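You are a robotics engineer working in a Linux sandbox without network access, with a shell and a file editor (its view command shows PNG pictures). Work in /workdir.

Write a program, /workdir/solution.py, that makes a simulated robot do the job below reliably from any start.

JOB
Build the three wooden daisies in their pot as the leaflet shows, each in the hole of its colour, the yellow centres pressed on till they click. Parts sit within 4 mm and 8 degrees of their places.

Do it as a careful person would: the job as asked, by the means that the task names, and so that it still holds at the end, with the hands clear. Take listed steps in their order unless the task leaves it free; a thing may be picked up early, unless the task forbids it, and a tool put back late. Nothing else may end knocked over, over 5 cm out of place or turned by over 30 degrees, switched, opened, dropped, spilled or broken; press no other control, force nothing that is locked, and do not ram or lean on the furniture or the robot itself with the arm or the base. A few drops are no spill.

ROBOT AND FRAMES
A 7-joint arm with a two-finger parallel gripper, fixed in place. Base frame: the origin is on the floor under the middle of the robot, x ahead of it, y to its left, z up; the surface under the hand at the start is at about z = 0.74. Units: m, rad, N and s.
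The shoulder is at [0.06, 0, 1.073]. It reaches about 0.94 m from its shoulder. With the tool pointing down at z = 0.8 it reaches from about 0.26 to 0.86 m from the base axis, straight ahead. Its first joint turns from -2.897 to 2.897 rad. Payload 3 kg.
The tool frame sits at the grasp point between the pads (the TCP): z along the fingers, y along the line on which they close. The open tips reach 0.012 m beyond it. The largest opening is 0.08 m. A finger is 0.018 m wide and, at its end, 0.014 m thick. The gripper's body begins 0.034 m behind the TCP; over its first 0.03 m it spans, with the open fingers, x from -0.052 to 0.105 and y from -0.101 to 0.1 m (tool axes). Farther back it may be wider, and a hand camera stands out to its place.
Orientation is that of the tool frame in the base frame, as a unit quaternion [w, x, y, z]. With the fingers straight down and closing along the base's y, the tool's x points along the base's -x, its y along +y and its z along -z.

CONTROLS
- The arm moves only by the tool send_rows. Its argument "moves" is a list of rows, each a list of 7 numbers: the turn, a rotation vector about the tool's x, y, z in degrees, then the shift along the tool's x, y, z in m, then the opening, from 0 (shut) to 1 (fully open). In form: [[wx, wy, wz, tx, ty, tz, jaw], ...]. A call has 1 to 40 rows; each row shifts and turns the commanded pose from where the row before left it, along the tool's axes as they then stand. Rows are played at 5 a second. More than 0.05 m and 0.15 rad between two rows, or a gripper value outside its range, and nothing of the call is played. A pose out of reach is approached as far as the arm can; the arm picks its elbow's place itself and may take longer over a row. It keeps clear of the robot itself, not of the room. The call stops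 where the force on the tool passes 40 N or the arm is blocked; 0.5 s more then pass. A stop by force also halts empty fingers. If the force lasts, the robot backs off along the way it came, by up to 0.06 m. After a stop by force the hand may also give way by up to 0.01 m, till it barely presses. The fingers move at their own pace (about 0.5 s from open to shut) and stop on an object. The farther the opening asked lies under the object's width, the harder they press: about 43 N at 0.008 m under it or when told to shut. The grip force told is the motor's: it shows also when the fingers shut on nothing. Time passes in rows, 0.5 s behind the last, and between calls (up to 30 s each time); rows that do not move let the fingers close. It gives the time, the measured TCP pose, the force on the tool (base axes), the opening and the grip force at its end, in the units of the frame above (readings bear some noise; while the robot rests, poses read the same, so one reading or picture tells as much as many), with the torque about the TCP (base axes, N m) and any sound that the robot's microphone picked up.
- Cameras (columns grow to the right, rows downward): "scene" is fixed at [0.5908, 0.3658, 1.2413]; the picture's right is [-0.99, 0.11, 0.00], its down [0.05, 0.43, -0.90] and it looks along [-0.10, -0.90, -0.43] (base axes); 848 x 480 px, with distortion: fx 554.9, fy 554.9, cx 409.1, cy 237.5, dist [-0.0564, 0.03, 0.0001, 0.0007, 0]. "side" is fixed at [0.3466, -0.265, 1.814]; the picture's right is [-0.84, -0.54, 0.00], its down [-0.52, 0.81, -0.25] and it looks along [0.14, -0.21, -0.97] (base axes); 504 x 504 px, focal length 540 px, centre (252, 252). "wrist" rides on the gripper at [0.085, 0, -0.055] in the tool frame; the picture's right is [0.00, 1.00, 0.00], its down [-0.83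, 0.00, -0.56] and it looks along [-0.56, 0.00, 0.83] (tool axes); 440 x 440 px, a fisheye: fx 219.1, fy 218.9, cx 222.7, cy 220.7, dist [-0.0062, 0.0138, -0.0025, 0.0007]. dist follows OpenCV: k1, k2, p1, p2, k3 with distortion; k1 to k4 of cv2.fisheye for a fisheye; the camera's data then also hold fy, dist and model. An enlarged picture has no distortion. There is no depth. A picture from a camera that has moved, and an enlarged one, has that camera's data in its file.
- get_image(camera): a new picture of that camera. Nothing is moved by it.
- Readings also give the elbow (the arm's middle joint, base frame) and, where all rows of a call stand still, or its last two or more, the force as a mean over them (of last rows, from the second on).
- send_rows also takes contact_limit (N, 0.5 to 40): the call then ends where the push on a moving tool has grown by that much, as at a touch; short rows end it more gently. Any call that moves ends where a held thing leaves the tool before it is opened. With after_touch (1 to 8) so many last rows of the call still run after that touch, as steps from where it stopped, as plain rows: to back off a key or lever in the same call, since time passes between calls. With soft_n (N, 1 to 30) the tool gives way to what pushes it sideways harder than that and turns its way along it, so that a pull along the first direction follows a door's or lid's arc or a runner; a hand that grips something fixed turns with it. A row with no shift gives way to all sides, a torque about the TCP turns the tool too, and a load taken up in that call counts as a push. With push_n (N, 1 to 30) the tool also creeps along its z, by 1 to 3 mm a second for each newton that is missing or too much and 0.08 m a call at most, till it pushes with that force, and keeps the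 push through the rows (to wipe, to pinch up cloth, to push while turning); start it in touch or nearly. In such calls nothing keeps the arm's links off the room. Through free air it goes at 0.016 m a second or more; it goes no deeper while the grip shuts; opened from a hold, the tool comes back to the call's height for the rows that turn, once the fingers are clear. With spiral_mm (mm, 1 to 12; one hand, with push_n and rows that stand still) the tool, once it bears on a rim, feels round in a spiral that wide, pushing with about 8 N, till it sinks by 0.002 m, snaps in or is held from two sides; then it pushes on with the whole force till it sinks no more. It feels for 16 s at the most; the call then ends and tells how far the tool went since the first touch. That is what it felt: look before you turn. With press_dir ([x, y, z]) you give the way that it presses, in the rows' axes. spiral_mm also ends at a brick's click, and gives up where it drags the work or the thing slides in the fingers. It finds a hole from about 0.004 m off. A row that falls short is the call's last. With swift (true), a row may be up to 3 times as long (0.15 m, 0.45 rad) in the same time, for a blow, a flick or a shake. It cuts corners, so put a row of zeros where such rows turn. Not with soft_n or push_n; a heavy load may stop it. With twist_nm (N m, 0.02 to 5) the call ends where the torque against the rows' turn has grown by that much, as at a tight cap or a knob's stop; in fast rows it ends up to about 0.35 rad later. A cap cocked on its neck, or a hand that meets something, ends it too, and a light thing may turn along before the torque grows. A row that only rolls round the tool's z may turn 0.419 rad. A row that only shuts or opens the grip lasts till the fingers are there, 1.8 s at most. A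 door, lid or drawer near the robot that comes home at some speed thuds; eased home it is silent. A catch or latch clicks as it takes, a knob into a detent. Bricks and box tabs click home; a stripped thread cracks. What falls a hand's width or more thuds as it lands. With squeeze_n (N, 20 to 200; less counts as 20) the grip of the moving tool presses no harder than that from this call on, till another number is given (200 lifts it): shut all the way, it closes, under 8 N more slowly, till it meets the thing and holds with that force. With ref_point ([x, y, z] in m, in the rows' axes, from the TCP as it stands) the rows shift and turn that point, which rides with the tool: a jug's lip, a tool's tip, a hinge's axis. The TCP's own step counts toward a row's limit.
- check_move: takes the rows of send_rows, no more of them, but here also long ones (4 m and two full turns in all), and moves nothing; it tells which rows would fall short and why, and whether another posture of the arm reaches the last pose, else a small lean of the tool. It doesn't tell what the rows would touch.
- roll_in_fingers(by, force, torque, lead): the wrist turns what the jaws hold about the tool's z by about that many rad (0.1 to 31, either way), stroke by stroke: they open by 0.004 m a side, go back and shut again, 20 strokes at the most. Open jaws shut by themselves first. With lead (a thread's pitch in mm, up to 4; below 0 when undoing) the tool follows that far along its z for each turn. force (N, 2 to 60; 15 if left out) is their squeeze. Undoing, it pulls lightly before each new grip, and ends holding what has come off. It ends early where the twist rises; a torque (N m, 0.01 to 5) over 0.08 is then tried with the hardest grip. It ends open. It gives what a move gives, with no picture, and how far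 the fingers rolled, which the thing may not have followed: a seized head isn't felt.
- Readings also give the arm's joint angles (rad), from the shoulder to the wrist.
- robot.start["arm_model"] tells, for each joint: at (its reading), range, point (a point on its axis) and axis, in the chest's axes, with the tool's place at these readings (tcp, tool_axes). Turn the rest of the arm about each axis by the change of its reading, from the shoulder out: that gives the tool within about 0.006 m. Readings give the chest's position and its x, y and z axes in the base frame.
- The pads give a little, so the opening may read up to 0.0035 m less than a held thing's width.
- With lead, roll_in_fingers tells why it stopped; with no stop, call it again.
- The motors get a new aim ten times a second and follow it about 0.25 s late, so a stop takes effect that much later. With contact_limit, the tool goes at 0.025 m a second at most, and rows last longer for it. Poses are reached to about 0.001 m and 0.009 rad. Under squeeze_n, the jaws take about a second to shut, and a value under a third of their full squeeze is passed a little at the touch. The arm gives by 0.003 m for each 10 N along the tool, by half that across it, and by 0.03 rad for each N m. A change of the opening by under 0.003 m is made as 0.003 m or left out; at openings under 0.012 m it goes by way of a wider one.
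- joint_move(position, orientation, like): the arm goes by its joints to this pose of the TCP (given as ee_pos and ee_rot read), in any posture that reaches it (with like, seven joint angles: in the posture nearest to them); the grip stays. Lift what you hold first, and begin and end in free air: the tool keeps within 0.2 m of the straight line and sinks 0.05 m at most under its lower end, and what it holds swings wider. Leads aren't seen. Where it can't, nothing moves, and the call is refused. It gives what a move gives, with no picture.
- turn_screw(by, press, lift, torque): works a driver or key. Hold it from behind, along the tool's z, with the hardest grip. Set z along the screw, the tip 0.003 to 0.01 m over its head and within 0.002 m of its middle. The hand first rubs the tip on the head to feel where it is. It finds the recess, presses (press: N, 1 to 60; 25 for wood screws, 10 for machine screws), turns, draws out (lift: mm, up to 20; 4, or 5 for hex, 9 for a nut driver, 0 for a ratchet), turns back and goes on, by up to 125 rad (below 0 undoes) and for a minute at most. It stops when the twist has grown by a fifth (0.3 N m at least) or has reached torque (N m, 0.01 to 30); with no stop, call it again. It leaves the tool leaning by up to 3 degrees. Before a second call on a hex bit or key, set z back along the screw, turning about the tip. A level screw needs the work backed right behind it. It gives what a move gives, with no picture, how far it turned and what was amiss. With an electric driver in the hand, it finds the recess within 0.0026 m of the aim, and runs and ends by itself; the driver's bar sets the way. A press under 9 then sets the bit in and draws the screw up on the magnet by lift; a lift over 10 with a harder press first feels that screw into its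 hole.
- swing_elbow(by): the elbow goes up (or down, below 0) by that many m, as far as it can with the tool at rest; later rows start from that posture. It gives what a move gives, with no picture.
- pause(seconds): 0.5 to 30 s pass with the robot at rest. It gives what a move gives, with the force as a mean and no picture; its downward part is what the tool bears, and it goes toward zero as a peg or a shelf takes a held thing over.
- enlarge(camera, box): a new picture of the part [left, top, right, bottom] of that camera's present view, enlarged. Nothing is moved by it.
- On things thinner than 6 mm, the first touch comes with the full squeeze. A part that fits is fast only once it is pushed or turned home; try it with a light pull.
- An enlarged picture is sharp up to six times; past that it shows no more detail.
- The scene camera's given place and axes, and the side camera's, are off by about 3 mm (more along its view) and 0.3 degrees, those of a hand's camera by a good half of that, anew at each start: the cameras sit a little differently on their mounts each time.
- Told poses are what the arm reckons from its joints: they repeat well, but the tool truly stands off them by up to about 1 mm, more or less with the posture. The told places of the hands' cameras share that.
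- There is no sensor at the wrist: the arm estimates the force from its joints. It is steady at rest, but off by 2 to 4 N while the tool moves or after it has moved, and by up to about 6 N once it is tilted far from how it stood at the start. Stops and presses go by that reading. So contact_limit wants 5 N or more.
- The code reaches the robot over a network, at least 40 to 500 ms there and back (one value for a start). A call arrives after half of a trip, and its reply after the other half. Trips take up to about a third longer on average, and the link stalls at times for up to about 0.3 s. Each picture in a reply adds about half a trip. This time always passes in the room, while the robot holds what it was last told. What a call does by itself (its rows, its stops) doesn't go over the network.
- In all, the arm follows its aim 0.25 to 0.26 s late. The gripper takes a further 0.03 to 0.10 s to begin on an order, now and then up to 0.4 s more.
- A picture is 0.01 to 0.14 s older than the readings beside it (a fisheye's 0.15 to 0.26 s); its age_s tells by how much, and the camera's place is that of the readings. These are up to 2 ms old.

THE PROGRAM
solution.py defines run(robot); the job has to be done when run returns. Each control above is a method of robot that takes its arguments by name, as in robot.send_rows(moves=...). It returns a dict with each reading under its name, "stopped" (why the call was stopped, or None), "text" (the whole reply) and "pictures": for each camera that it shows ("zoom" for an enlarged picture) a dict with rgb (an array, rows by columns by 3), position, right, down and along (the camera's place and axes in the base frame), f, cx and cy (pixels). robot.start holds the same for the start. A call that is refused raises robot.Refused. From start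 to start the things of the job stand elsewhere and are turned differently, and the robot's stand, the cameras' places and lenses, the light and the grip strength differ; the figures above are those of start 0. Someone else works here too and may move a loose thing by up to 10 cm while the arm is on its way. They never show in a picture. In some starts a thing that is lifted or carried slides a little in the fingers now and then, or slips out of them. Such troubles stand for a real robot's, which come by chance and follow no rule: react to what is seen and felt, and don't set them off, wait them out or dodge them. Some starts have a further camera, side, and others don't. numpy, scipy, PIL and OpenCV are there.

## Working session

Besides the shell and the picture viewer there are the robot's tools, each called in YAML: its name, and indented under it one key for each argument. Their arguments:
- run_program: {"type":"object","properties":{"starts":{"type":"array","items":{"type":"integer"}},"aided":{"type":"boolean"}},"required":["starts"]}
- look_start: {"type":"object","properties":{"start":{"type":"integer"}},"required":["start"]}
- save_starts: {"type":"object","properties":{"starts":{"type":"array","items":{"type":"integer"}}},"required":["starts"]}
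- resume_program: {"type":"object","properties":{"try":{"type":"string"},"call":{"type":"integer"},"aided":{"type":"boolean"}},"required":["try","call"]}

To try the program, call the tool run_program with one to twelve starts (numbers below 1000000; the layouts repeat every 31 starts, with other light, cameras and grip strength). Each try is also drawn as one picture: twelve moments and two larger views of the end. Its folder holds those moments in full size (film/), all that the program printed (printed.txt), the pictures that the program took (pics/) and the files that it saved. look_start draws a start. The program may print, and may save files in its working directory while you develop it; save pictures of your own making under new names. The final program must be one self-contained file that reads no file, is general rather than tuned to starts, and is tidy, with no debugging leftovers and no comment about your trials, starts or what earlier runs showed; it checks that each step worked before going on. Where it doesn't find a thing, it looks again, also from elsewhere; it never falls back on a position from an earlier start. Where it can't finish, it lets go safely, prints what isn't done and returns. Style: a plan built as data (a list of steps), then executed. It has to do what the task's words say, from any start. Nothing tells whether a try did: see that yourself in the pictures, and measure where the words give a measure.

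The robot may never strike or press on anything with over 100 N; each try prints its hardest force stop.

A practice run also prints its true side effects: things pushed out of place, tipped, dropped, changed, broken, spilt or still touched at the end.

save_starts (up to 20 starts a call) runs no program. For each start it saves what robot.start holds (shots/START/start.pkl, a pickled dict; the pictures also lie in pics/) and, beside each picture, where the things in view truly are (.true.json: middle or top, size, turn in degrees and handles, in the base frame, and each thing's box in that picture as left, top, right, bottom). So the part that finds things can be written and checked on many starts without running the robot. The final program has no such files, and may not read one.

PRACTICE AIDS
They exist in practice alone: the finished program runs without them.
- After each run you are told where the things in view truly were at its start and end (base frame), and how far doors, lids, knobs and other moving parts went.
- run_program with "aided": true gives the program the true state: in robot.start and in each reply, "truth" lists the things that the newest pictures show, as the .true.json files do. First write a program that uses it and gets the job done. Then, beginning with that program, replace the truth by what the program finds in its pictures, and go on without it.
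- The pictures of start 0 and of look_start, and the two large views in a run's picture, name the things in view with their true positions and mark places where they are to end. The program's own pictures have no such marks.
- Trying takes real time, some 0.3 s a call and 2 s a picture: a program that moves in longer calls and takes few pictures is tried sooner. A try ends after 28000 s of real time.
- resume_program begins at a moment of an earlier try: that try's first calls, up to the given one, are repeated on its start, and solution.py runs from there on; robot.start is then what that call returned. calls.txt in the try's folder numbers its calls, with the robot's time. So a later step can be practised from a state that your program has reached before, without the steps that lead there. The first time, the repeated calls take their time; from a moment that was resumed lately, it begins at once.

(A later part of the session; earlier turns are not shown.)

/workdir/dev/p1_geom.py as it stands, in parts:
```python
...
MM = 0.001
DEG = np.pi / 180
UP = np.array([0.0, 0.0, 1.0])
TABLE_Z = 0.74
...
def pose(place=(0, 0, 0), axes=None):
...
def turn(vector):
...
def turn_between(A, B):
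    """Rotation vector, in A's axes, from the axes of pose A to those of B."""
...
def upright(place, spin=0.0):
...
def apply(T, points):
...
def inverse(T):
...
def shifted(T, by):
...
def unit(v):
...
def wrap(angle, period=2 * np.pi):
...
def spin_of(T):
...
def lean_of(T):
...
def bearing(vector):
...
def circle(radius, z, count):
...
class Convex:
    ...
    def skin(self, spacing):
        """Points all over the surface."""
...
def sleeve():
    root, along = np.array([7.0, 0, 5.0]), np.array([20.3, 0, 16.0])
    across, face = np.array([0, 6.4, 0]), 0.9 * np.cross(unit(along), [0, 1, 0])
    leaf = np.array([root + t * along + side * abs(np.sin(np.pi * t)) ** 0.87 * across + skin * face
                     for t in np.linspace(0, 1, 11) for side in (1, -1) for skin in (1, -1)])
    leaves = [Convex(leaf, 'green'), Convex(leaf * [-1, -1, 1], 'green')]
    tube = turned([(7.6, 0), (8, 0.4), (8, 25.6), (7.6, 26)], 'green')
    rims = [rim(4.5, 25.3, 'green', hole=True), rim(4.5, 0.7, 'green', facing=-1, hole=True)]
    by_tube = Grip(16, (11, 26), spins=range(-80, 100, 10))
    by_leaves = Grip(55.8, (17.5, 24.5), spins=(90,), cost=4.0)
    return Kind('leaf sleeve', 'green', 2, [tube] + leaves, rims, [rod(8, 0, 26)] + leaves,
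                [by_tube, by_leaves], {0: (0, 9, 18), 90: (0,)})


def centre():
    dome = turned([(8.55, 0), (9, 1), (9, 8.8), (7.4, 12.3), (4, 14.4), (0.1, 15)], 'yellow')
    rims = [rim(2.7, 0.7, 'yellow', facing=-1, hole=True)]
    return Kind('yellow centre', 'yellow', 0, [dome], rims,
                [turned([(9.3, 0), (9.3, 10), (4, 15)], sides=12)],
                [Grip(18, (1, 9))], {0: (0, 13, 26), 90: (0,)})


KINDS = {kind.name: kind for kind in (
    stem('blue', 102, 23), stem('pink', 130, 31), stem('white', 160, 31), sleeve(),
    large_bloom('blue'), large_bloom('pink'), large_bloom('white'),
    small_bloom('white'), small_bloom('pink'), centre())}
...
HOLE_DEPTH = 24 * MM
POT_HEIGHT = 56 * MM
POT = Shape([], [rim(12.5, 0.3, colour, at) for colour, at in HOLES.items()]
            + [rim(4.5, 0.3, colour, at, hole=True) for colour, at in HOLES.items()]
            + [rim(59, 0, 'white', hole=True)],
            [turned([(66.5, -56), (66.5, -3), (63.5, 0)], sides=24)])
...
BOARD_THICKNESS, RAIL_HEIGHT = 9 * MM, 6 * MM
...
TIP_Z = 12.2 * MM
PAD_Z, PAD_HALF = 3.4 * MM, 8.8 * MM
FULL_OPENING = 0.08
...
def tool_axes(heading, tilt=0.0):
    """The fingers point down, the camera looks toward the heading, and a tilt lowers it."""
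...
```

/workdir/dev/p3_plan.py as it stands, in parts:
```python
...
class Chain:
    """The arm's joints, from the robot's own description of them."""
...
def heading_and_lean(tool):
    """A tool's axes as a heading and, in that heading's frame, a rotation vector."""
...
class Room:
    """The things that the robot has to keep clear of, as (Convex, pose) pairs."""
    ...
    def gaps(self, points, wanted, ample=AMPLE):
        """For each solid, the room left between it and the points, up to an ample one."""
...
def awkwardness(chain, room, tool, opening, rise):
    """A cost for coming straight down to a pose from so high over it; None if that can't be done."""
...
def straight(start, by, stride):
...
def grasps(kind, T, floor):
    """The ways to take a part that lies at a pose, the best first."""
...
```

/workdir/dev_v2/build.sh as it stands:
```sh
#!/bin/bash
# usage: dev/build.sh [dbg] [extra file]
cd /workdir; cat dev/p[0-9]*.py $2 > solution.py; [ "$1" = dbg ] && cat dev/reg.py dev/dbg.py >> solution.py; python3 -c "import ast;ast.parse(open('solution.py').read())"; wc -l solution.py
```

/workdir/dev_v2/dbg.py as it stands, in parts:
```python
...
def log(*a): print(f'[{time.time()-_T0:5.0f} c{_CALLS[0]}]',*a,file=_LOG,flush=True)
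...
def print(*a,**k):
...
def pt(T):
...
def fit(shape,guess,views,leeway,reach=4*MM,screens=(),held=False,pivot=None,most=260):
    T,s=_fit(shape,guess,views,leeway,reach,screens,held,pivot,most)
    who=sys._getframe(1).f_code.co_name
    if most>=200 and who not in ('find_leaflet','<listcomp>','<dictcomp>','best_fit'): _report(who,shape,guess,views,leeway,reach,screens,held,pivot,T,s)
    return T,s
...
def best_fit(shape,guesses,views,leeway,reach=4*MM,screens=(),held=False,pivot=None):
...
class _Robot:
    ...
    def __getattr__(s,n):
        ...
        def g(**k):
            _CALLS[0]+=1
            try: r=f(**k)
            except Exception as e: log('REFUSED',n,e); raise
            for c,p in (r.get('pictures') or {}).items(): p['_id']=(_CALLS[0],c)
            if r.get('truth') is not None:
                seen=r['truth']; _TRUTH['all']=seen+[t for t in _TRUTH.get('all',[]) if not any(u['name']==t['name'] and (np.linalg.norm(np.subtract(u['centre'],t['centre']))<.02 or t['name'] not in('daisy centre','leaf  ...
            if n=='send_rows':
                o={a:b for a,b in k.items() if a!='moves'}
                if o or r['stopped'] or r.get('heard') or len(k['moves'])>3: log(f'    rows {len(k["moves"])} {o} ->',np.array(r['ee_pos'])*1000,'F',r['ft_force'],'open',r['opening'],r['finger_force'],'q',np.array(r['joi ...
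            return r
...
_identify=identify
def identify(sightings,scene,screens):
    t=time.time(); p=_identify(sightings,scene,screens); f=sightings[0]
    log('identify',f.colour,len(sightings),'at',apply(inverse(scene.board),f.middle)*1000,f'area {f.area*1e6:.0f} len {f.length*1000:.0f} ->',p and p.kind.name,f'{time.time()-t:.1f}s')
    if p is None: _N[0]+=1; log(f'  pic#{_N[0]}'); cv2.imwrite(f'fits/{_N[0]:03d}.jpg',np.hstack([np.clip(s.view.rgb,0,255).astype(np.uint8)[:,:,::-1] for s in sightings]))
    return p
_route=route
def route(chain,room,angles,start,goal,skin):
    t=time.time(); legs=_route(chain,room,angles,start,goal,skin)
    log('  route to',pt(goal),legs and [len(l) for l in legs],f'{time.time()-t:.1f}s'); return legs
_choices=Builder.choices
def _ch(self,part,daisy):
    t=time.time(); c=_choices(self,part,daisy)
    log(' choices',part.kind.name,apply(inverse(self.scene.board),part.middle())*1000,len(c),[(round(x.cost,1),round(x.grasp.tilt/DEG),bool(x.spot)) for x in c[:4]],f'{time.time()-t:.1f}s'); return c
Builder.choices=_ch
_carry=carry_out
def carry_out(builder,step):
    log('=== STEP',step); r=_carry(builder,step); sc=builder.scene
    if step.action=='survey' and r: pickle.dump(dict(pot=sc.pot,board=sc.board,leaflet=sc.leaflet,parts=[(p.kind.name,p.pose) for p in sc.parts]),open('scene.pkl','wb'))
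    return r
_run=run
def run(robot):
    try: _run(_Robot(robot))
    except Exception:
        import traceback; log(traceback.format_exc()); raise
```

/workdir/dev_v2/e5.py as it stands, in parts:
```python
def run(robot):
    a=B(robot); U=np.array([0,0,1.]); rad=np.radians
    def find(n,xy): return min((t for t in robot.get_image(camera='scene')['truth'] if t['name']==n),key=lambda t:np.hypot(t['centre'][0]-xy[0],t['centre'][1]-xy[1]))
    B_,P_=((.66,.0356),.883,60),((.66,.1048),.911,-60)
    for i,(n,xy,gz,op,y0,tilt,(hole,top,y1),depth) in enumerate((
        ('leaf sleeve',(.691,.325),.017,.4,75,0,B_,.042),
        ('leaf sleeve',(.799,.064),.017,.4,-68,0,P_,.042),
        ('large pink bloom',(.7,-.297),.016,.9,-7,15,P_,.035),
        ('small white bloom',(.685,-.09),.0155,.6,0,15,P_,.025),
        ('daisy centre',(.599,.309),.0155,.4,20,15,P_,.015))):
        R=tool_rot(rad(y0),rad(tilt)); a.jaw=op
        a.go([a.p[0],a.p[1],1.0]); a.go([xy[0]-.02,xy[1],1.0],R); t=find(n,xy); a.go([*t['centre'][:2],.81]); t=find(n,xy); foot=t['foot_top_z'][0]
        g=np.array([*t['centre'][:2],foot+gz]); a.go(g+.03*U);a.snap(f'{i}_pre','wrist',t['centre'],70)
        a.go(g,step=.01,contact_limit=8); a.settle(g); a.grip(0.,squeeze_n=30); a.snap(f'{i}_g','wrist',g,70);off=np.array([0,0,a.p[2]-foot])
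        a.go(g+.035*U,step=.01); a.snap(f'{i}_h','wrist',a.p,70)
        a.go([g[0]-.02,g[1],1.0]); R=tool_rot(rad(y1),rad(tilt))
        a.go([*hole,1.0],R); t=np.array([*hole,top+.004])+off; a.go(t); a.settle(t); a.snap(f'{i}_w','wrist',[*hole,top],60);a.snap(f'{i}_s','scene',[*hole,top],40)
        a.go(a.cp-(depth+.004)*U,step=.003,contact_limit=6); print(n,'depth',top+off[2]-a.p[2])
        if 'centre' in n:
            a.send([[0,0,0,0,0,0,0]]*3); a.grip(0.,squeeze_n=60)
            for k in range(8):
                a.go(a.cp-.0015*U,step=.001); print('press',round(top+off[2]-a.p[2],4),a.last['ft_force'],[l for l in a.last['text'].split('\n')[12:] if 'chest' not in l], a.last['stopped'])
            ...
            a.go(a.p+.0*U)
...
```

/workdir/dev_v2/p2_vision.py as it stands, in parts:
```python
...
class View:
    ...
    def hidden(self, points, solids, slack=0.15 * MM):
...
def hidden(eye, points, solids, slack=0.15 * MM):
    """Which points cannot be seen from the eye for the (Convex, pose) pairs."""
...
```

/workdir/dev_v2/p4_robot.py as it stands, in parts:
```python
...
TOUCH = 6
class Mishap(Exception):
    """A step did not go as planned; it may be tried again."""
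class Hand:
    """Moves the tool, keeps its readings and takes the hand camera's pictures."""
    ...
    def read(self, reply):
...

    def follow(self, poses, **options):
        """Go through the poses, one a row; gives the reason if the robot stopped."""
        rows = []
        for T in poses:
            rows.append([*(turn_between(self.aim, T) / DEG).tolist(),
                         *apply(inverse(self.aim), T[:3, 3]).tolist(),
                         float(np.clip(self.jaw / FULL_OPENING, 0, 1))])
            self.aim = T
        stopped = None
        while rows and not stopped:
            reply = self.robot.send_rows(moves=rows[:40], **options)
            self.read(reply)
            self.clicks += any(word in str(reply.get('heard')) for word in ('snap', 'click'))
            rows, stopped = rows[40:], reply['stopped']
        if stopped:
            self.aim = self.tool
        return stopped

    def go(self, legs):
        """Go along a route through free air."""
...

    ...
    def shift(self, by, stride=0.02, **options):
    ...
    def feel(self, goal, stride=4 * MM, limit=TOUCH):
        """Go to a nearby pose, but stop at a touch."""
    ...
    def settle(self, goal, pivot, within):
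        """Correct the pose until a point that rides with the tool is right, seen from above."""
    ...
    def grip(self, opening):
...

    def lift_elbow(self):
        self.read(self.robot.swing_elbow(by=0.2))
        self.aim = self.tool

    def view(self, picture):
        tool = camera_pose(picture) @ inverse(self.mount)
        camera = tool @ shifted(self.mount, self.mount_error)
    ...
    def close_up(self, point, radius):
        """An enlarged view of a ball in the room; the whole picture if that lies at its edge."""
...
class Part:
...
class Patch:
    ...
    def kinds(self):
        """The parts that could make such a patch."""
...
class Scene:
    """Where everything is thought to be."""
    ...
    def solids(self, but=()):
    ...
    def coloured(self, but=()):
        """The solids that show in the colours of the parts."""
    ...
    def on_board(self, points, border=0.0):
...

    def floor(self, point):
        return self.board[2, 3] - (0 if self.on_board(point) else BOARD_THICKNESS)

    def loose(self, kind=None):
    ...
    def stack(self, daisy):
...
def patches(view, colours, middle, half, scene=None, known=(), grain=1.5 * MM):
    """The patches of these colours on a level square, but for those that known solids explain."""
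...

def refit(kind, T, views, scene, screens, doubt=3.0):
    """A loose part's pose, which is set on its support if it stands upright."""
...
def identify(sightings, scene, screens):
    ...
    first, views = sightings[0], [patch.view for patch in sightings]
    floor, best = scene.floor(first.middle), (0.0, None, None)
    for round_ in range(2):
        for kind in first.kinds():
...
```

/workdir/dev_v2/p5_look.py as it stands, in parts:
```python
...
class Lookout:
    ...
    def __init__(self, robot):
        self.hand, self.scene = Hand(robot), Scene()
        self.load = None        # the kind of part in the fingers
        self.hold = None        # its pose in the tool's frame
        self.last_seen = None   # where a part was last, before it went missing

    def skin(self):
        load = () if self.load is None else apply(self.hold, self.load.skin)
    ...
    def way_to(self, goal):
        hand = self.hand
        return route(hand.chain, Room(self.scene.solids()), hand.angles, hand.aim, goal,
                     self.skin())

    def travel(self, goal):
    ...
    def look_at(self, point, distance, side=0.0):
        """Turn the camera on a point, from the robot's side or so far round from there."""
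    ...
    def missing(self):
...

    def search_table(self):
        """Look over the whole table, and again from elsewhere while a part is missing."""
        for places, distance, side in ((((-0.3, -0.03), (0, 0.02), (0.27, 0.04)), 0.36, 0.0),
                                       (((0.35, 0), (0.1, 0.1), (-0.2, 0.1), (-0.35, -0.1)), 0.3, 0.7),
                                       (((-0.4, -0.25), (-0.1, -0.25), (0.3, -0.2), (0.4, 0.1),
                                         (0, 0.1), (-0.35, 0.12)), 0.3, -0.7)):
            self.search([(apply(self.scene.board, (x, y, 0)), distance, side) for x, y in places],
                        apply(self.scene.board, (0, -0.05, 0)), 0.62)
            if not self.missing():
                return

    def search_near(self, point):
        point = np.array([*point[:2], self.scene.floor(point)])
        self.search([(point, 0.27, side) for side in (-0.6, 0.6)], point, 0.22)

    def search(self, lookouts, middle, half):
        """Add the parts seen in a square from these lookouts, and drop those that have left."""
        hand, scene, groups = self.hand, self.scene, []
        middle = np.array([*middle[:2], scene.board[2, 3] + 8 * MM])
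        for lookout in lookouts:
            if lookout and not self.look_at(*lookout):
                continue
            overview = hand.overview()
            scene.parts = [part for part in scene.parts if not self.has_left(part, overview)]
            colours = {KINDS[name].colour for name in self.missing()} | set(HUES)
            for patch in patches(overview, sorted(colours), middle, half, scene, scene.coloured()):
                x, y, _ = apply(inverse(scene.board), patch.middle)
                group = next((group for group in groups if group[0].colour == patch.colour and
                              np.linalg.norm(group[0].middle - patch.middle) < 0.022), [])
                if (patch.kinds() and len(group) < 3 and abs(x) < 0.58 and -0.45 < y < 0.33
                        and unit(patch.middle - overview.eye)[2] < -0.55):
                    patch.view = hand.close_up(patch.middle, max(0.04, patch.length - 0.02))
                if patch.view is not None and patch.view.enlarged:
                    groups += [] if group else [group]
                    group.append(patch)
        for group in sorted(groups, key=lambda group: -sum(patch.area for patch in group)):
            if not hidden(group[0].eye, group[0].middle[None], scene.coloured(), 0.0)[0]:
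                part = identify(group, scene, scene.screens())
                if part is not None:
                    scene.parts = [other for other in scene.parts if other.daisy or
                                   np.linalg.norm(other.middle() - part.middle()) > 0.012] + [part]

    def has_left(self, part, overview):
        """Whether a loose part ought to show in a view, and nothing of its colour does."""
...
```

```bash
cd /workdir && python3 - <<'EOF'
p='/workdir/dev/p4_robot.py'; s=open(p).read()
a=s.index('    def follow(self, poses'); b=s.index('    def go(self')
s=s[:a]+'''    def follow(self, poses, **options):
        """Go through the poses, one a row; gives the reason if the robot stopped."""
        jaw = float(np.clip(self.jaw / FULL_OPENING, 0, 1))
        for first in range(0, len(poses), 40):
            batch = poses[first:first + 40]
            rows = [[*(turn_between(A, B) / DEG).tolist(), *apply(inverse(A), B[:3, 3]).tolist(), jaw]
                    for A, B in zip([self.aim] + batch, batch)]
            reply = self.robot.send_rows(moves=rows, **options)
            self.read(reply)
            self.clicks += any(word in str(reply.get('heard')) for word in ('snap', 'click'))
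            self.aim = self.tool if reply['stopped'] else batch[-1]
            if reply['stopped']:
                return reply['stopped']
        return None

'''+s[b:]
s=s.replace('''    def lift_elbow(self):
        self.read(self.robot.swing_elbow(by=0.2))
        self.aim = self.tool
''','''    def lift_elbow(self):
        """Bring the elbow back up if it has wandered to one side."""
        if abs(self.angles[2]) > 0.45:
            self.read(self.robot.swing_elbow(by=0.2))
            self.aim = self.tool
''')
s=s.replace('''    def floor(self, point):
        return self.board[2, 3] - (0 if self.on_board(point) else BOARD_THICKNESS)
''','''    def on_pot(self, points):
        return np.linalg.norm((points - self.pot[:3, 3])[..., :2], axis=-1) < POT_TOP_RADIUS

    def floor(self, points, border=0.0):
        """The height of the table, the board or the pot under these points."""
        return self.board[2, 3] + (POT_HEIGHT * self.on_pot(points)
                                   - BOARD_THICKNESS * ~self.on_board(points, border))
''')
a=s.index('def refit('); b=s.index('def identify(')
s=s[:a]+'''def refit(kind, T, views, scene, screens):
    """A loose part's pose, out of the floor, and set on its support if it stands upright."""
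    T, score = fit(kind, T, views, (3, 3, 2, 4, 4, 6), 3 * MM, screens)
    corners, sight = apply(T, kind.corners), views[0].eye - T[:3, 3]
    floors = np.minimum(scene.floor(corners, 4 * MM), scene.floor(corners.mean(0), -kind.radius))
    sunk = (floors - corners[:, 2]).max()
    if 1.2 * MM < sunk < 8 * MM:
        T, score = fit(kind, shifted(T, sight * sunk / sight[2]), views, (2, 2, 0.2, 2, 2, 4),
                       2.5 * MM, screens)
    for support in scene.floor(T[:3, 3]) + np.array([0, RAIL_HEIGHT]):
        if lean_of(T) < (5 if kind.order else 10) * DEG and abs(T[2, 3] - support) < 3 * MM:
            stands = upright((*T[:2, 3], support), spin_of(T))
            return fit(kind, stands, views, (2, 2, 0.4, 0, 0, 4), 2.5 * MM, screens)
    return T, score


'''+s[b:]
s=s.replace("""    floor, best = scene.floor(first.middle), (0.0, None, None)
""","""    floor, best = min(scene.floor(first.middle), first.middle[2]), (0.0, None, None)
""")
open(p,'w').write(s)

p='/workdir/dev/p1_geom.py'; s=open(p).read()
s=s.replace("POT_HEIGHT = 56 * MM\n","POT_HEIGHT, POT_TOP_RADIUS = 56 * MM, 62 * MM\n")
open(p,'w').write(s)

p='/workdir/dev/p5_look.py'; s=open(p).read()
s=s.replace('''        self.load = None        # the kind of part in the fingers
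        self.hold = None        # its pose in the tool's frame
        self.last_seen = None   # where a part was last, before it went missing
''','''        self.load = None        # the kind of part in the fingers
        self.grip = None        # where they have it
        self.hold = None        # its pose in the tool's frame
        self.last_seen = None   # where a part was last, before it went missing
''')
s=s.replace('''        return route(hand.chain, Room(self.scene.solids()), hand.angles, hand.aim, goal,
                     self.skin())
''','''        return route(hand.chain, Room(self.scene.solids()), hand.angles, hand.aim, goal,
                     self.skin(), low=self.load is not None)
''')
a=s.index('    def search_table(self):'); b=s.index('    def has_left(')
s=s[:a]+'''    def search_table(self):
        """Look over the whole table, and again from elsewhere while a part is missing."""
        board = self.scene.board
        for distance, side, places in (
                (0.36, 0.0, ((-0.3, -0.03), (0, 0.02), (0.27, 0.04))),
                (0.3, 0.7, ((0.35, 0), (0.1, 0.1), (-0.2, 0.1), (-0.35, -0.1))),
                (0.3, -0.7, ((-0.4, -0.25), (-0.1, -0.25), (0.3, -0.2), (0.4, 0.1), (0, 0.1),
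                             (-0.35, 0.12)))):
            self.search([(apply(board, (x, y, 0)), distance, side) for x, y in places],
                        apply(board, (0, -0.05, 0)), 0.62)
            if not self.missing():
                return

    def search_near(self, point, half=0.26):
        point = np.array([*point[:2], self.scene.board[2, 3]])
        self.search([(point, 0.27, side) for side in (-0.6, 0.6)], point, half)

    def search_pot(self):
        top = self.scene.pot[:3, 3]
        self.search([(top, 0.27, side) for side in (-0.9, 0.0, 0.9)], top, 0.1)

    def find_missing(self):
        """Look for a lost part: where it was last, then on the pot, then all over the table."""
        if self.missing() and self.last_seen is not None:
            self.search_near(self.last_seen)
        if self.missing():
            self.search_pot()
        if self.missing():
            self.search_table()

    def search(self, lookouts, middle, half):
        """Add the parts seen from these lookouts on a level square, and drop those that have left."""
        hand, scene, groups = self.hand, self.scene, []
        on_pot = middle[2] > scene.board[2, 3] + POT_HEIGHT / 2
        middle = np.array([*middle[:2], scene.board[2, 3] + on_pot * POT_HEIGHT + 8 * MM])
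        for lookout in lookouts:
            if lookout and not self.look_at(*lookout):
                continue
            overview = hand.overview()
            scene.parts = [part for part in scene.parts if not self.has_left(part, overview)]
            colours = {KINDS[name].colour for name in self.missing()} | set(() if on_pot else HUES)
            known = [entry for entry in scene.coloured() if not (on_pot and entry[0] in POT.bulk)]
            for patch in patches(overview, sorted(colours), middle, half, scene, known):
                x, y, _ = apply(inverse(scene.board), patch.middle)
                group = next((group for group in groups if group[0].colour == patch.colour and
                              np.linalg.norm(group[0].middle - patch.middle) < 0.022), [])
                if (patch.kinds() and len(group) < 3 and abs(x) < 0.58 and -0.45 < y < 0.33
                        and unit(patch.middle - overview.eye)[2] < -0.55
                        and (scene.on_pot(patch.middle) or not on_pot)):
                    patch.view = hand.close_up(patch.middle, max(0.04, patch.length - 0.02))
                if patch.view is not None and patch.view.enlarged:
                    groups += [] if group else [group]
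                    group.append(patch)
        for group in sorted(groups, key=lambda group: -sum(patch.area for patch in group)):
            if not hidden(group[0].eye, group[0].middle[None], scene.coloured(), 0.0)[0]:
                part = identify(group, scene, scene.screens())
                if part is not None:
                    scene.parts = [other for other in scene.parts if other.daisy or
                                   np.linalg.norm(other.middle() - part.middle()) > 0.012] + [part]

'''+s[b:]
open(p,'w').write(s)
EOF
cat > dev/p6_job.py <<'EOF'


# ---------------------------------------------------------------- building

DETOUR_COST = 6.0
STEEPEST_PLACING = 62 * DEG
RELEASE_PLAY = 4 * MM
CENTRE_FREE_DEPTH = 7 * MM
NUDGES = np.array([(0, 0), (1.6, 0), (-1.6, 0), (0, 1.5), (0, -1.5), (3.2, 0), (-3.2, 0)]) * MM
PRESS_FORCES = (19, 25, 31)
GIVE = 0.56 * MM        # of the arm, for each newton that it presses down with
SWERVE = 0.25           # of the tool away from the robot, as a share of that
PLUMB_WITHIN = 2.4 * MM


@dataclass(eq=False)
class Choice:
    """A part and a grasp; on a detour the part is first set down, to be taken anew."""
    cost: float
    part: Part
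    grasp: Grasp
    detour: bool


def hover_height(kind, T, tool):
    """How far over a grasp the fingertips are clear of the part."""
    return max(apply(T, kind.corners)[:, 2].max() - tool[2, 3] + 26 * MM, 30 * MM)


def travel_on_stem(kind, hold, scene, daisy):
    """Heights of a part's foot over its seat: where it meets its mate, where it enters
    the close fit, and where the fingers let go of it."""
    if kind.is_stem:
        return HOLE_DEPTH, HOLE_DEPTH, 0.0
    stem = scene.stack(daisy)[0]
    seat = apply(inverse(stem.pose), scene.seat(kind, daisy)[:3, 3])[2]
    top = stem.kind.height - seat
    if kind.name == 'leaf sleeve':
        return top, stem.kind.neck - seat, top - inverse(hold)[2, 3] - 28 * MM
    return top, top, top - CENTRE_FREE_DEPTH if kind.name == 'yellow centre' else 0.0


class Builder(Lookout):
    """Picks parts up and builds them in."""

    setbacks = 0    # mishaps since the load was picked up

    # choosing

    def placings(self, kind, grip, hold, daisy, scene):
        """The turns on its seat in which a part that is held so can be built in, with their costs."""
        room, seat = Room(scene.solids()), scene.seat(kind, daisy)
        meet, _, release = travel_on_stem(kind, hold, scene, daisy)
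        found = []
        for spin in kind.spins() if hold[2, 2] < -np.cos(STEEPEST_PLACING) else ():
            tool = seat @ upright(release * UP, spin) @ inverse(hold)
            cost = awkwardness(self.hand.chain, room, tool, grip.width + 2 * RELEASE_PLAY,
                               max(meet - release + 20 * MM, 45 * MM))
            found += [] if cost is None else [(cost, spin)]
        return sorted(found)

    def free_spots(self, kind, near, scene):
        """The places along the front of the board with the most room round them."""
        room = Room(scene.screens())
        spots = [apply(scene.board, (x, y, 0)) for x in np.arange(-0.34, 0.35, 0.04)
                 for y in (-0.125, -0.085)]
        free = [room.gaps((spot + 10 * MM * UP)[None], 0.0, 0.1).min() for spot in spots]
        order = np.argsort([0.05 * np.linalg.norm(spot - near) - gap for spot, gap in zip(spots, free)])
        return [spots[i] for i in order[:5] if free[i] > min(kind.radius, 35 * MM) + 25 * MM]

    def best_setting_down(self, kind, grip, hold, near, scene):
        """The cost of setting a held part on a free spot, its pose as it is let go and its pose
        at rest; or None.  A part that cannot be stood up is laid with its top toward the robot."""
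        chain, room, things = self.hand.chain, Room(scene.solids()), Room(scene.screens())
        spots = self.free_spots(kind, near, scene)

        def laid(spot, heading, angle, gap):
            axes = turn(heading * UP) @ turn(hold[1, :3] * angle * DEG)
            height = gap - (kind.corners @ axes[2]).min()
            return pose(spot - axes @ kind.middle * [1, 1, 0] + height * UP, axes)

        for (lean, tips), spot in itertools.product(kind.rests.items(), spots):
            found = []
            for side, tip, heading in itertools.product({lean, -lean}, {*tips, *np.negative(tips)},
                                                        np.arange(0, 360, 30) * DEG):
                T = laid(spot, heading, side + tip, 0.8 * MM)
                tool = T @ inverse(hold)
                if (tool[2, 2] < -np.cos(STEEPEST_LEAN + 6 * DEG)
                        and things.gaps(apply(T, kind.skin), 12 * MM).min() > 0):
                    cost = awkwardness(chain, room, tool, grip.width + 2 * RELEASE_PLAY, 0.04)
                    if cost is not None:
                        cost += (tip / 25) ** 2 + lean / 30 * (2 + T[:3, 2] @ unit(spot - chain.shoulder))
                        found.append((cost, T, laid(spot, heading, side, 0.0)))
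            if found:
                return min(found, key=lambda entry: entry[0])
        return None

    def reachable_grasps(self, part, scene):
        """The grasps that the robot can come down to, each with what that costs."""
        others, itself = Room(scene.solids([part])), Room([(p, part.pose) for p in part.kind.bulk])
        for grasp in grasps(part.kind, part.pose, scene.floor(part.middle())):
            tool = part.pose @ inverse(grasp.hold)
            if itself.gaps(apply(tool, PALM_SKIN), 2 * MM).min() > 0:
                cost = awkwardness(self.hand.chain, others, tool, grasp.opening,
                                   hover_height(part.kind, part.pose, tool))
                if cost is not None:
                    yield grasp, grasp.cost + cost

    def choices(self, part, daisy):
        """The ways to get a part to a daisy, or without a daisy to a free spot; the best first."""
        kind, scene, found, ends = part.kind, self.scene, [], {}
        rest = replace(scene, parts=[other for other in scene.parts if other is not part])
        reachable = sorted(self.reachable_grasps(part, scene), key=lambda entry: entry[1])
        for detour in (False, True) if daisy else (True,):
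            for grasp, cost in reachable:
                cost += DETOUR_COST if detour else (grasp.tilt / (35 * DEG)) ** 2
                if len(found) > 3 and cost > sorted(choice.cost for choice in found)[3] - 0.5:
                    continue
                skew = wrap(bearing(grasp.hold[1, :2]), np.pi) if kind.order == 2 else 0
                key = detour, grasp.grip, *np.round([grasp.tilt, skew, 200 * grasp.hold[2, 3]], 1)
                if key not in ends and detour:
                    ends[key] = self.best_setting_down(kind, grasp.grip, grasp.hold, part.middle(), rest)
                elif key not in ends:
                    ends[key] = min(self.placings(kind, grasp.grip, grasp.hold, daisy, rest), default=None)
                if ends[key] is not None:
                    found.append(Choice(cost + ends[key][0], part, grasp, detour))
        return sorted(found, key=lambda choice: choice.cost)

    # picking up and setting down

    def come_over(self, choices):
        """Bring the open fingers over the first choice that has a clear way, and give that."""
        hand = self.hand
        hand.lift_elbow()
        for choice in choices[:8]:
            tool = choice.part.pose @ inverse(choice.grasp.hold)
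            hand.grip(choice.grasp.opening)
            legs = self.way_to(shifted(tool, hover_height(choice.part.kind, choice.part.pose, tool) * UP))
            if legs:
                hand.go(legs)
                return choice
        return None

    def forget(self, part):
        self.scene.parts.remove(part)
        self.last_seen = part.middle()

    def look_again(self, part):
        """Measure a loose part from close by; it may have been moved since it was seen."""
        scene, kind = self.scene, part.kind
        view = self.hand.close_up(part.middle(), kind.radius + 8 * MM)
        screens = scene.screens([part])
        if kind.is_stem and lean_of(part.pose) < 10 * DEG:
            T, score = fit(kind, part.pose, [view], (1, 1, 0.5, 0.6, 0.6, 0), 3 * MM, screens,
                           pivot=np.zeros(3))
        else:
            T, score = refit(kind, part.pose, [view], scene, screens)
        if score < 0.3 or np.linalg.norm(apply(T, kind.middle) - part.middle()) > 6 * MM:
            self.forget(part)
            raise Mishap(f'the {kind.name} is not where it was')
        part.pose = T

    def check_place(self, part):
        """Make sure that a part and its neighbours lie as they did when the grasp was chosen."""
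        scene, before = self.scene, part.pose
        self.look_again(part)
        known = list(scene.parts)
        self.search([None], part.middle(), 0.1)
        if scene.parts != known:
            raise Mishap(f'things have moved near the {part.kind.name}')
        if (before[:3, 2] @ part.pose[:3, 2] < np.cos(6 * DEG)
                or abs(apply(before, part.kind.middle)[2] - part.middle()[2]) > 3 * MM):
            raise Mishap(f'the {part.kind.name} lies otherwise than it seemed')

    def pick(self, choice):
        hand, part, kind, grasp = self.hand, choice.part, choice.part.kind, choice.grasp
        self.check_place(part)
        tool = part.pose @ inverse(grasp.hold)
        stopped = hand.feel(shifted(tool, 4 * MM * UP), stride=5 * MM)
        if not stopped:
            hand.settle(shifted(tool, 4 * MM * UP), PAD_Z * UP, 0.5 * MM)
            stopped = hand.feel(tool)
        self.forget(part)
        if stopped and hand.tool[2, 3] > tool[2, 3] + 2.5 * MM:
            raise Mishap(f'the fingers touched something over the {kind.name}')
        hand.grip(0.0)
        hold = inverse(hand.tool) @ part.pose
        self.load, self.grip, self.setbacks = kind, grasp.grip, 0
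        self.hold = shifted(hold, -apply(hold, grasp.grip.middle) * [0, 1, 0])
        if not self.holding():
            raise Mishap(f'the fingers did not close on the {kind.name}')
        stopped = hand.shift(32 * MM * UP, stride=6 * MM)
        if stopped:
            raise Mishap(f'lifting the {kind.name}: {stopped}')
        self.measure_hold()

    def holding(self):
        return max(self.grip.width - 4.5 * MM, 3 * MM) < self.hand.opening < self.grip.width + 3 * MM

    def measure_hold(self):
        """Find the held part in the fingers; it may have slid."""
        hand, kind, pivot = self.hand, self.load, self.grip.middle
        if not self.holding():
            raise Mishap(f'the {kind.name} has left the fingers')
        view = hand.close_up(apply(hand.tool @ self.hold, kind.middle), 0.9 * kind.radius + 12 * MM)
        about, down = pose(apply(self.hold, pivot)), -hand.tool[2, :3] * [1, 0, 1]
        tips = (0, -9, 9) if kind.order else (0, -3, 3) if kind.is_stem else (0,)
        guesses = [shifted(about @ pose(axes=turn([0, tip * DEG, 0])) @ inverse(about) @ self.hold,
                           slide * MM * down) for slide in (0, 3, 6.5) for tip in tips]
        leeway = (1.2, 1.2, 1.2, 1, 3, 3) if kind.order else (0.7, 1, 1.5, 1, 0.5, 1)
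        hold, score = best_fit(kind, guesses, [view], leeway, 2.5 * MM, held=True, pivot=pivot)
        if score < 0.28:
            raise Mishap(f'the {kind.name} does not show in the fingers')
        self.hold = hold

    def let_go(self):
        """Open the fingers and draw them up."""
        hand, kind = self.hand, self.load
        T, self.load = hand.tool @ self.hold, None
        self.last_seen = apply(T, kind.middle)
        hand.grip(min(self.grip.width + 2 * RELEASE_PLAY, FULL_OPENING))
        hand.shift(hover_height(kind, T, hand.tool) * UP, stride=8 * MM)

    def set_down(self):
        """Put the held part on a free spot of the board."""
        hand, scene, kind = self.hand, self.scene, self.load
        best = self.best_setting_down(kind, self.grip, self.hold, hand.tool[:3, 3], scene)
        if best is None:
            raise Mishap(f'there is no free spot for the {kind.name}')
        _, let_go, at_rest = best
        tool = let_go @ inverse(self.hold)
        self.travel(shifted(tool, 20 * MM * UP))
        hand.feel(tool)
        self.let_go()
        scene.parts.append(Part(kind, at_rest))
        self.look_again(scene.parts[-1])

    def fetch(self, kind, daisy):
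        """Take a part of a kind in a grasp that will also do at its daisy."""
        for _ in range(4):
            self.find_missing()
            parts = self.scene.loose(kind)
            choices = [choice for part in parts for choice in self.choices(part, daisy)]
            choice = self.come_over(sorted(choices, key=lambda choice: choice.cost))
            if choice is None:
                for part in parts:
                    self.forget(part)
                raise Mishap(f'no {kind.name} can be ' + ('reached' if parts else 'found'))
            self.pick(choice)
            if not choice.detour:
                return
            self.set_down()
        raise Mishap(f'no grasp of the {kind.name} will do')

    # building in

    def mate_view(self, kind, daisy):
        """A view of the hole or the stem that the held part goes to."""
        hand, scene = self.hand, self.scene
        height = travel_on_stem(kind, self.hold, scene, daisy)[0] - (0 if kind.is_stem else 12 * MM)
        view = hand.close_up(apply(scene.seat(kind, daisy), height * UP), 0.032)
        view.hand += [(piece, view.tool @ self.hold) for piece in kind.bulk]
        return view

    def measure_pot(self, views):
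        scene = self.scene
        screens = [(piece, T) for piece, T in scene.screens() if piece not in POT.bulk]
        pot, score = fit(POT, scene.pot, views, (2, 2, 0.3, 0, 0, 0.3), 3 * MM, screens)
        if score < 0.3:
            raise Mishap('the hole does not show')
        scene.pot = pot

    def measure_daisy(self, daisy, views):
        """Find how a stem leans in its hole: by its top bloom, or by itself if it has none."""
        scene = self.scene
        stem, *rest = scene.stack(daisy)
        top = next((part for part in rest[::-1] if part.kind.name.endswith('bloom')), stem)
        plumb, pivot = upright(stem.pose[:3, 3], spin_of(stem.pose)), top.kind.height * UP
        leans = [(0, 0, 0), *circle(1.4 * DEG, 0, 4)]
        guesses = [top.pose] + [plumb @ pose(axes=turn(lean)) @ inverse(stem.pose) @ top.pose
                                for lean in leans]
        leeway = (1.2, 1.2, 0, 0.3, 0.3, 0) if top is stem else (1.5, 1.5, 0.3, 1, 1, 3)
        T, score = best_fit(top.kind, guesses, views, leeway, 2 * MM, scene.screens([top, stem]),
                            pivot=pivot)
        if score < 0.25:
            raise Mishap(f'the {top.kind.name} does not show')
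        scene.lean(daisy, apply(T, pivot))

    def come_to_mate(self, kind, daisy, over):
        """Go to a pose over the held part's seat, and measure that from there and from beside."""
        hand, room, views = self.hand, Room(self.scene.solids()), []
        asides = [shifted(over, 15 * MM * UP + side * over[:3, 1]) for side in (0.05, -0.05, 0.03, -0.03)]
        costs = [awkwardness(hand.chain, room, T, hand.opening, 0.0) for T in asides]
        for _, k in sorted((cost + k // 2, k) for k, cost in enumerate(costs) if cost is not None):
            legs = self.way_to(asides[k])
            if legs:
                hand.go(legs)
                views.append(self.mate_view(kind, daisy))
                break
        self.travel(over)
        views.append(self.mate_view(kind, daisy))
        if kind.is_stem:
            self.measure_pot(views)
        else:
            self.measure_daisy(daisy, views)

    def thread(self, daisy):
        """Put the held stem into its hole, or the held part on its stem."""
        hand, scene, kind = self.hand, self.scene, self.load
        placings = self.placings(kind, self.grip, self.hold, daisy, scene)
        if not placings or (self.setbacks > 2 and not kind.is_stem):
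            self.set_down()
            raise Mishap(f'the {kind.name} has to be taken another way')
        spin = placings[self.setbacks % len(placings)][1]

        def tool_at(height, nudge=(0, 0)):
            tool = scene.seat(kind, daisy) @ upright(height * UP, spin) @ inverse(self.hold)
            return shifted(tool, turn(heading_and_lean(tool)[0] * UP) @ [*nudge, 0])

        def height_of_foot():
            if not self.holding():
                raise Mishap(f'the {kind.name} has left the fingers')
            return (inverse(scene.seat(kind, daisy)) @ hand.tool @ self.hold)[2, 3]

        meet, enter, release = travel_on_stem(kind, self.hold, scene, daisy)
        self.come_to_mate(kind, daisy, tool_at(meet + 16 * MM))
        for mouth in sorted({meet, enter}, reverse=True):
            for nudge in NUDGES:
                if mouth == meet:
                    self.measure_hold()
                if not hand.feel(tool_at(mouth + 3.5 * MM, nudge)):
                    hand.settle(tool_at(mouth + 3.5 * MM, nudge), self.hold[:3, 3], 0.3 * MM)
                    hand.feel(tool_at(mouth - 5.5 * MM, nudge), stride=2.3 * MM)
                print(f'  nudge {nudge / MM} reached {(height_of_foot() - mouth) / MM:.1f}')
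                if height_of_foot() < mouth - 3.5 * MM:
                    break
                hand.shift((mouth + 6 * MM - height_of_foot()) * UP, stride=4 * MM)
            else:
                raise Mishap(f'the {kind.name} did not go in')
        if not kind.is_stem:
            scene.lean(daisy, scene.stack(daisy)[0].pose[:3, 3] + UP)
        hand.feel(tool_at(release - 1.5 * MM, nudge), stride=3 * MM)
        print(f'  reached {height_of_foot() / MM:.1f} of {release / MM:.1f}')
        self.let_go()

    def find_on_seat(self, kind, daisy, views, rises=(0.0,)):
        """Whether the views show a part on its seat, which then counts as built in.

        One that shows so much higher is stuck on the stem, and counts as loose.
        """
        scene = self.scene
        seat = scene.seat(kind, daisy)
        if kind.is_stem:
            T, score = fit(kind, seat, views, (0.5, 0.5, 1, 0.7, 0.7, 0), 3 * MM, scene.screens(),
                           pivot=HOLE_DEPTH * UP)
        else:
            spins = np.arange(0, 360 / kind.order, 12) * DEG if kind.order and len(rises) > 1 else [0]
            guesses = [seat @ upright(rise * UP, spin) for rise in rises for spin in spins]
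            T, score = best_fit(kind, guesses, views, (1, 1, 2, 1, 1, 6), 4 * MM, scene.screens())
        if score < 0.33:
            return False
        spin, sits = spin_of(T) - spin_of(seat), T[2, 3] < seat[2, 3] + 4 * MM
        scene.parts.append(Part(kind, seat @ upright((0, 0, 0), spin), daisy) if sits else Part(kind, T))
        return sits

    def fell_on_seat(self, kind, daisy):
        """Whether a part that went missing over its seat has ended up on it."""
        hand, scene, views = self.hand, self.scene, []
        seat = scene.seat(kind, daisy)
        if kind.name not in self.missing() or np.linalg.norm((self.last_seen - seat[:3, 3])[:2]) > 0.02:
            return False
        meet = travel_on_stem(kind, np.eye(4), scene, daisy)[0]
        middle = apply(seat, kind.middle + meet / 2 * UP * (not kind.is_stem))
        for side in (-0.7, 0.7):
            if self.look_at(middle, 0.2, side):
                views.append(hand.close_up(middle, kind.radius + meet / 3 + 8 * MM))
        return self.find_on_seat(kind, daisy, views, np.arange(0, meet - 2 * MM, 5 * MM))

    def mount(self, name, daisy):
        kind = KINDS[name]
        if self.load is None:
            if self.last_seen is not None and self.fell_on_seat(kind, daisy):
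                return
            self.fetch(kind, daisy)
        self.thread(daisy)
        middle = apply(self.scene.seat(kind, daisy), kind.middle)
        if not self.find_on_seat(kind, daisy, [self.hand.close_up(middle, kind.radius + 8 * MM)]):
            raise Mishap(f'the {name} does not show on its seat')

    def pose_over(self, daisy, depth, opening, liking):
        """The best pose of the tool with its fingertips so deep under the top of a plumb daisy."""
        scene, found = self.scene, []
        stem, *_, centre = scene.stack(daisy)
        room = Room(scene.solids([centre]))
        tips = np.array([*stem.pose[:2, 3], centre.pose[2, 3] + centre.kind.height - depth])
        for tilt, heading in itertools.product((0, -8, 8), np.arange(0, 360, 15) * DEG):
            axes = tool_axes(heading, tilt * DEG)
            T = pose(tips - TIP_Z * axes[:, 2], axes)
            cost = awkwardness(self.hand.chain, room, T, opening, 0.035)
            found += [] if cost is None else [(cost + abs(tilt) / 20 - liking(T), T)]
        if not found:
            raise Mishap(f'the top of the {daisy} daisy cannot be reached')
        return min(found, key=lambda entry: entry[0])[1]

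    def press(self, name, daisy):
        """Press a centre home with the shut fingertips, briskly, and harder each time."""
        hand, scene = self.hand, self.scene
        centres = sum(part.kind.name == name for part in scene.parts if part.daisy)
        tool = self.pose_over(daisy, 1 * MM, 0.0,
                              lambda T: -0.2 * np.linalg.norm(turn_between(hand.tool, T)))
        ready, inward = shifted(tool, 6 * MM * UP), -unit((tool[:3, 3] - hand.chain.shoulder) * [1, 1, 0])
        hand.grip(0.0)
        self.travel(shifted(tool, 20 * MM * UP))
        for force in PRESS_FORCES:
            hand.feel(ready)
            hand.settle(ready, TIP_Z * UP, 0.5 * MM)
            start, depth = hand.aim, force * GIVE + 4 * MM
            hand.follow([shifted(start, -3 * MM * UP)] + straight(
                shifted(start, -3 * MM * UP), depth * (SWERVE * inward - UP), 5 * MM), contact_limit=force)
            hand.follow(straight(hand.aim, start[:3, 3] + 4 * MM * UP - hand.aim[:3, 3], 6 * MM))
            if hand.clicks >= centres:
                hand.clicks = centres
                hand.shift(15 * MM * UP)
                return
        raise Mishap('the centre did not click')

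    def off_plumb(self, daisy):
        stem, *_, centre = self.scene.stack(daisy)
        return (centre.middle() - stem.pose[:3, 3]) * [1, 1, 0]

    def straighten(self, daisy):
        """Stand a daisy up that leans in its hole, by closing the fingers round its centre."""
        hand, off = self.hand, self.off_plumb(daisy)
        width = KINDS['yellow centre'].grips[0].width
        tool = self.pose_over(daisy, 11 * MM, width + 18 * MM, lambda T: 6 * abs(T[:3, 1] @ unit(off)))
        hand.grip(width + 18 * MM)
        self.travel(shifted(tool, 25 * MM * UP))
        if not hand.feel(tool):
            hand.settle(tool, PAD_Z * UP, 0.5 * MM)
            for opening in (width + 8 * MM, width + 4 * MM, width, width + 10 * MM):
                hand.grip(opening)
        hand.shift(25 * MM * UP, stride=6 * MM)
        self.scene.lean(daisy, self.scene.stack(daisy)[0].pose[:3, 3] + UP)

    def inspect(self):
        """Look at the daisies from two sides, and straighten those that lean."""
        hand, scene = self.hand, self.scene
        for within in PLUMB_WITHIN * np.array([1.0, 1.2, 1.4]):
            views = {daisy: [] for daisy in DAISIES}
            for side in (-0.5, 0.5):
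                if self.look_at(scene.pot[:3, 3] + 0.1 * UP, 0.17, side):
                    for daisy in DAISIES:
                        views[daisy].append(hand.close_up(scene.stack(daisy)[-2].middle(), 0.035))
            for daisy in DAISIES:
                self.measure_daisy(daisy, views[daisy])
                print(f'  off plumb {daisy} {self.off_plumb(daisy) / MM}')
            leaning = [daisy for daisy in DAISIES if np.linalg.norm(self.off_plumb(daisy)) > within]
            if not leaning:
                return
            for daisy in leaning:
                self.straighten(daisy)
        raise Mishap('a daisy still leans')

    def make_room(self):
        """Move the parts that could not be taken once the daisies stand."""
        scene = self.scene
        later = replace(scene, parts=[part for part in scene.parts if not part.kind.is_stem])
        for step in PLAN:
            if step.action == 'mount' and not step.part.startswith(('small', 'yellow')):
                kind = KINDS[step.part]
                later.parts.append(Part(kind, later.seat(kind, step.daisy), step.daisy))
        if self.load is not None:
            self.set_down()
        self.find_missing()
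        for part in scene.loose():
            if not part.kind.is_stem and next(self.reachable_grasps(part, later), None) is None:
                choice = self.come_over(self.choices(part, None))
                if choice is not None:
                    self.pick(choice)
                    self.set_down()

    def put_away(self):
        """Get rid of a load: on a free spot, or else as low as it goes where it is."""
        if self.load is not None and self.setbacks < 2:
            self.set_down()
        elif self.load is not None:
            self.hand.shift((TABLE_Z - self.hand.tool[2, 3]) * UP, stride=5 * MM, contact_limit=TOUCH)
            self.let_go()

    def withdraw(self):
        if self.scene.pot is not None and not self.look_at(self.scene.pot[:3, 3], 0.38):
            raise Mishap('there is no clear way up')

    def recover(self):
        """Back off after a mishap, and forget a load that is gone."""
        hand = self.hand
        self.setbacks += 1
        if self.load is not None and not self.holding():
            self.last_seen, self.load = hand.tool[:3, 3], None
            hand.grip(min(hand.opening + 12 * MM, FULL_OPENING))
        if hand.tool[2, 3] < TABLE_Z + 0.25:
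            hand.shift(30 * MM * UP, stride=8 * MM)


# ---------------------------------------------------------------- the job

@dataclass(frozen=True)
class Step:
    action: str
    part: str = None
    daisy: str = None

    def __str__(self):
        words = self.action.replace('_', ' ')
        return f'{words} the {self.part} of the {self.daisy} daisy' if self.part else words


TRIES = 8
DAISIES = ('blue', 'pink', 'white')
PLAN = [
    Step('survey'),
    Step('make_room'),
    *(Step('mount', f'{daisy} stem', daisy) for daisy in DAISIES),
    *(Step('mount', 'leaf sleeve', daisy) for daisy in DAISIES),
    *(Step('mount', f'large {daisy} bloom', daisy) for daisy in DAISIES),
    Step('mount', 'small white bloom', 'pink'),
    Step('mount', 'small pink bloom', 'white'),
    *(Step(action, 'yellow centre', daisy) for daisy in DAISIES for action in ('mount', 'press')),
    Step('inspect'),
    Step('withdraw'),
]
GIVING_UP = [Step('put_away'), Step('withdraw')]


def carry_out(builder, step):
    """Try a step until it works; tells whether it did."""
    arguments = (step.part, step.daisy) if step.part else ()
    for _ in range(TRIES):
        try:
            getattr(builder, step.action)(*arguments)
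            return True
        except (Mishap, builder.hand.robot.Refused) as mishap:
            print(f'{step}: {mishap}')
            builder.recover()
    return False


def run(robot):
    builder = Builder(robot)
    for done, step in enumerate(PLAN):
        if not carry_out(builder, step):
            builder.setbacks = 0
            for last_step in GIVING_UP:
                carry_out(builder, last_step)
            print('Not done:', '; '.join(map(str, PLAN[done:])))
            return
    print('The three daisies are built.')
EOF
python3 - <<'EOF'
p='/workdir/dev/dbg.py'; s=open(p).read()
s=s.replace('''def route(chain,room,angles,start,goal,skin):
    t=time.time(); legs=_route(chain,room,angles,start,goal,skin)
    log('  route to',pt(goal),legs and [len(l) for l in legs],f'{time.time()-t:.1f}s'); return legs''','''def route(chain,room,angles,start,goal,skin,low):
    t=time.time(); legs=_route(chain,room,angles,start,goal,skin,low)
    log('  route to',pt(goal),legs and [len(l) for l in legs],legs and [int(T[2,3]*1000) for T in legs[1][::6]],f'{time.time()-t:.1f}s'); return legs''')
s=s.replace("bool(x.spot))","int(x.detour))").replace("(round(x.cost,1),","(float(round(x.cost,1)),")
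s=s.replace('''    log('=== STEP',step); r=_carry(builder,step); sc=builder.scene
''','''    log('=== STEP',step); save_state(builder,step); r=_carry(builder,step); sc=builder.scene
''')
s=s.replace('''_carry=carry_out
''','''def save_state(b,step):
    os.makedirs('states',exist_ok=True)
    h={k:v for k,v in b.hand.__dict__.items() if k not in('robot','chain','lens')}
    d=dict(hand=h,chain=b.hand.chain.__dict__,lens={k:v for k,v in b.hand.lens.items() if k!='rgb'},scene=dict(pot=b.scene.pot,board=b.scene.board,leaflet=b.scene.leaflet),
           parts=[(p.kind.name,p.pose,p.daisy) for p in b.scene.parts],step=PLAN.index(step) if step in PLAN else -1)
    pickle.dump(d,open(f'states/{_CALLS[0]}.pkl','wb'))
def load_state(robot,d):
    b=Builder.__new__(Builder); b.hand=Hand.__new__(Hand); b.hand.__dict__.update(d['hand']); b.hand.robot=robot
    b.hand.chain=Chain.__new__(Chain); b.hand.chain.__dict__.update(d['chain']); b.hand.lens=dict(d['lens'],rgb=np.zeros((440,440,3),np.uint8))
    b.scene=Scene(**d['scene'],parts=[Part(KINDS[n],T,da) for n,T,da in d['parts']]); b.load=b.grip=b.hold=b.last_seen=None
    return b
_carry=carry_out
''')
s=s.replace("if most>=200 and who not in ('find_leaflet',","if most>=200 and who not in ('find_leaflet','find_stems',")
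s=s.replace("            if n=='send_rows':","            if n=='swing_elbow': log('    swing',np.array(r['ee_pos'])*1000,'q',np.array(r['joint angles']),r['stopped'])\n            if n=='send_rows':")
s=s.replace("    try: _run(_Robot(robot))","    try: (globals().get('experiment') or _run)(_Robot(robot))")
open(p,'w').write(s)
EOF
dev/build.sh dbg; python3 -m pyflakes solution.py 2>/dev/null | head; cat dev/t2.py | head -20
```

```text
2026 solution.py
exec(open('/workdir/dev/lib.py').read())
run='runs/013_start4'
ims=[]
for n in (110,112,116,118,113,114):
    d=load_fit(run,n); v=d['views'][0]
    hsv=cv2.cvtColor(cv2.GaussianBlur(v.rgb,(0,0),.8)/255,cv2.COLOR_RGB2HSV)
    ims+=[cv2.cvtColor((v.likeness('yellow')*255).astype(np.uint8),cv2.COLOR_GRAY2BGR)]
    c=v.project(apply((v.tool if d['held'] else np.eye(4))@d['result'],d['shape'].middle)).astype(int)
    print(n,v._bal if hasattr(v,'_bal') else '',[tuple(np.round(hsv[c[1]+k,c[0]],2).tolist()) for k in (-110,-100,-95,-90,-80,0,80,90,95,100,110)])
cv2.imwrite('pics/a.png',tile(ims,3,400))
for n in (58,64,70,76,82,88,94,105,111,117):
    d=load_fit(run,n); k=d['shape']; G=d['guess'].copy(); G[2,3]=.7808
    out=[]
    for vs in ([d['views'][0]],[d['views'][1]],d['views']):
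        T,s=fit(k,G,vs,(1.5,1.5,.01,.4,.4,0),3*MM,d['screens'],pivot=k.height*UP); out.append(f'{apply(T,k.height*UP)*1000} {s:.2f}')
    print(n,k.name,*out)
```

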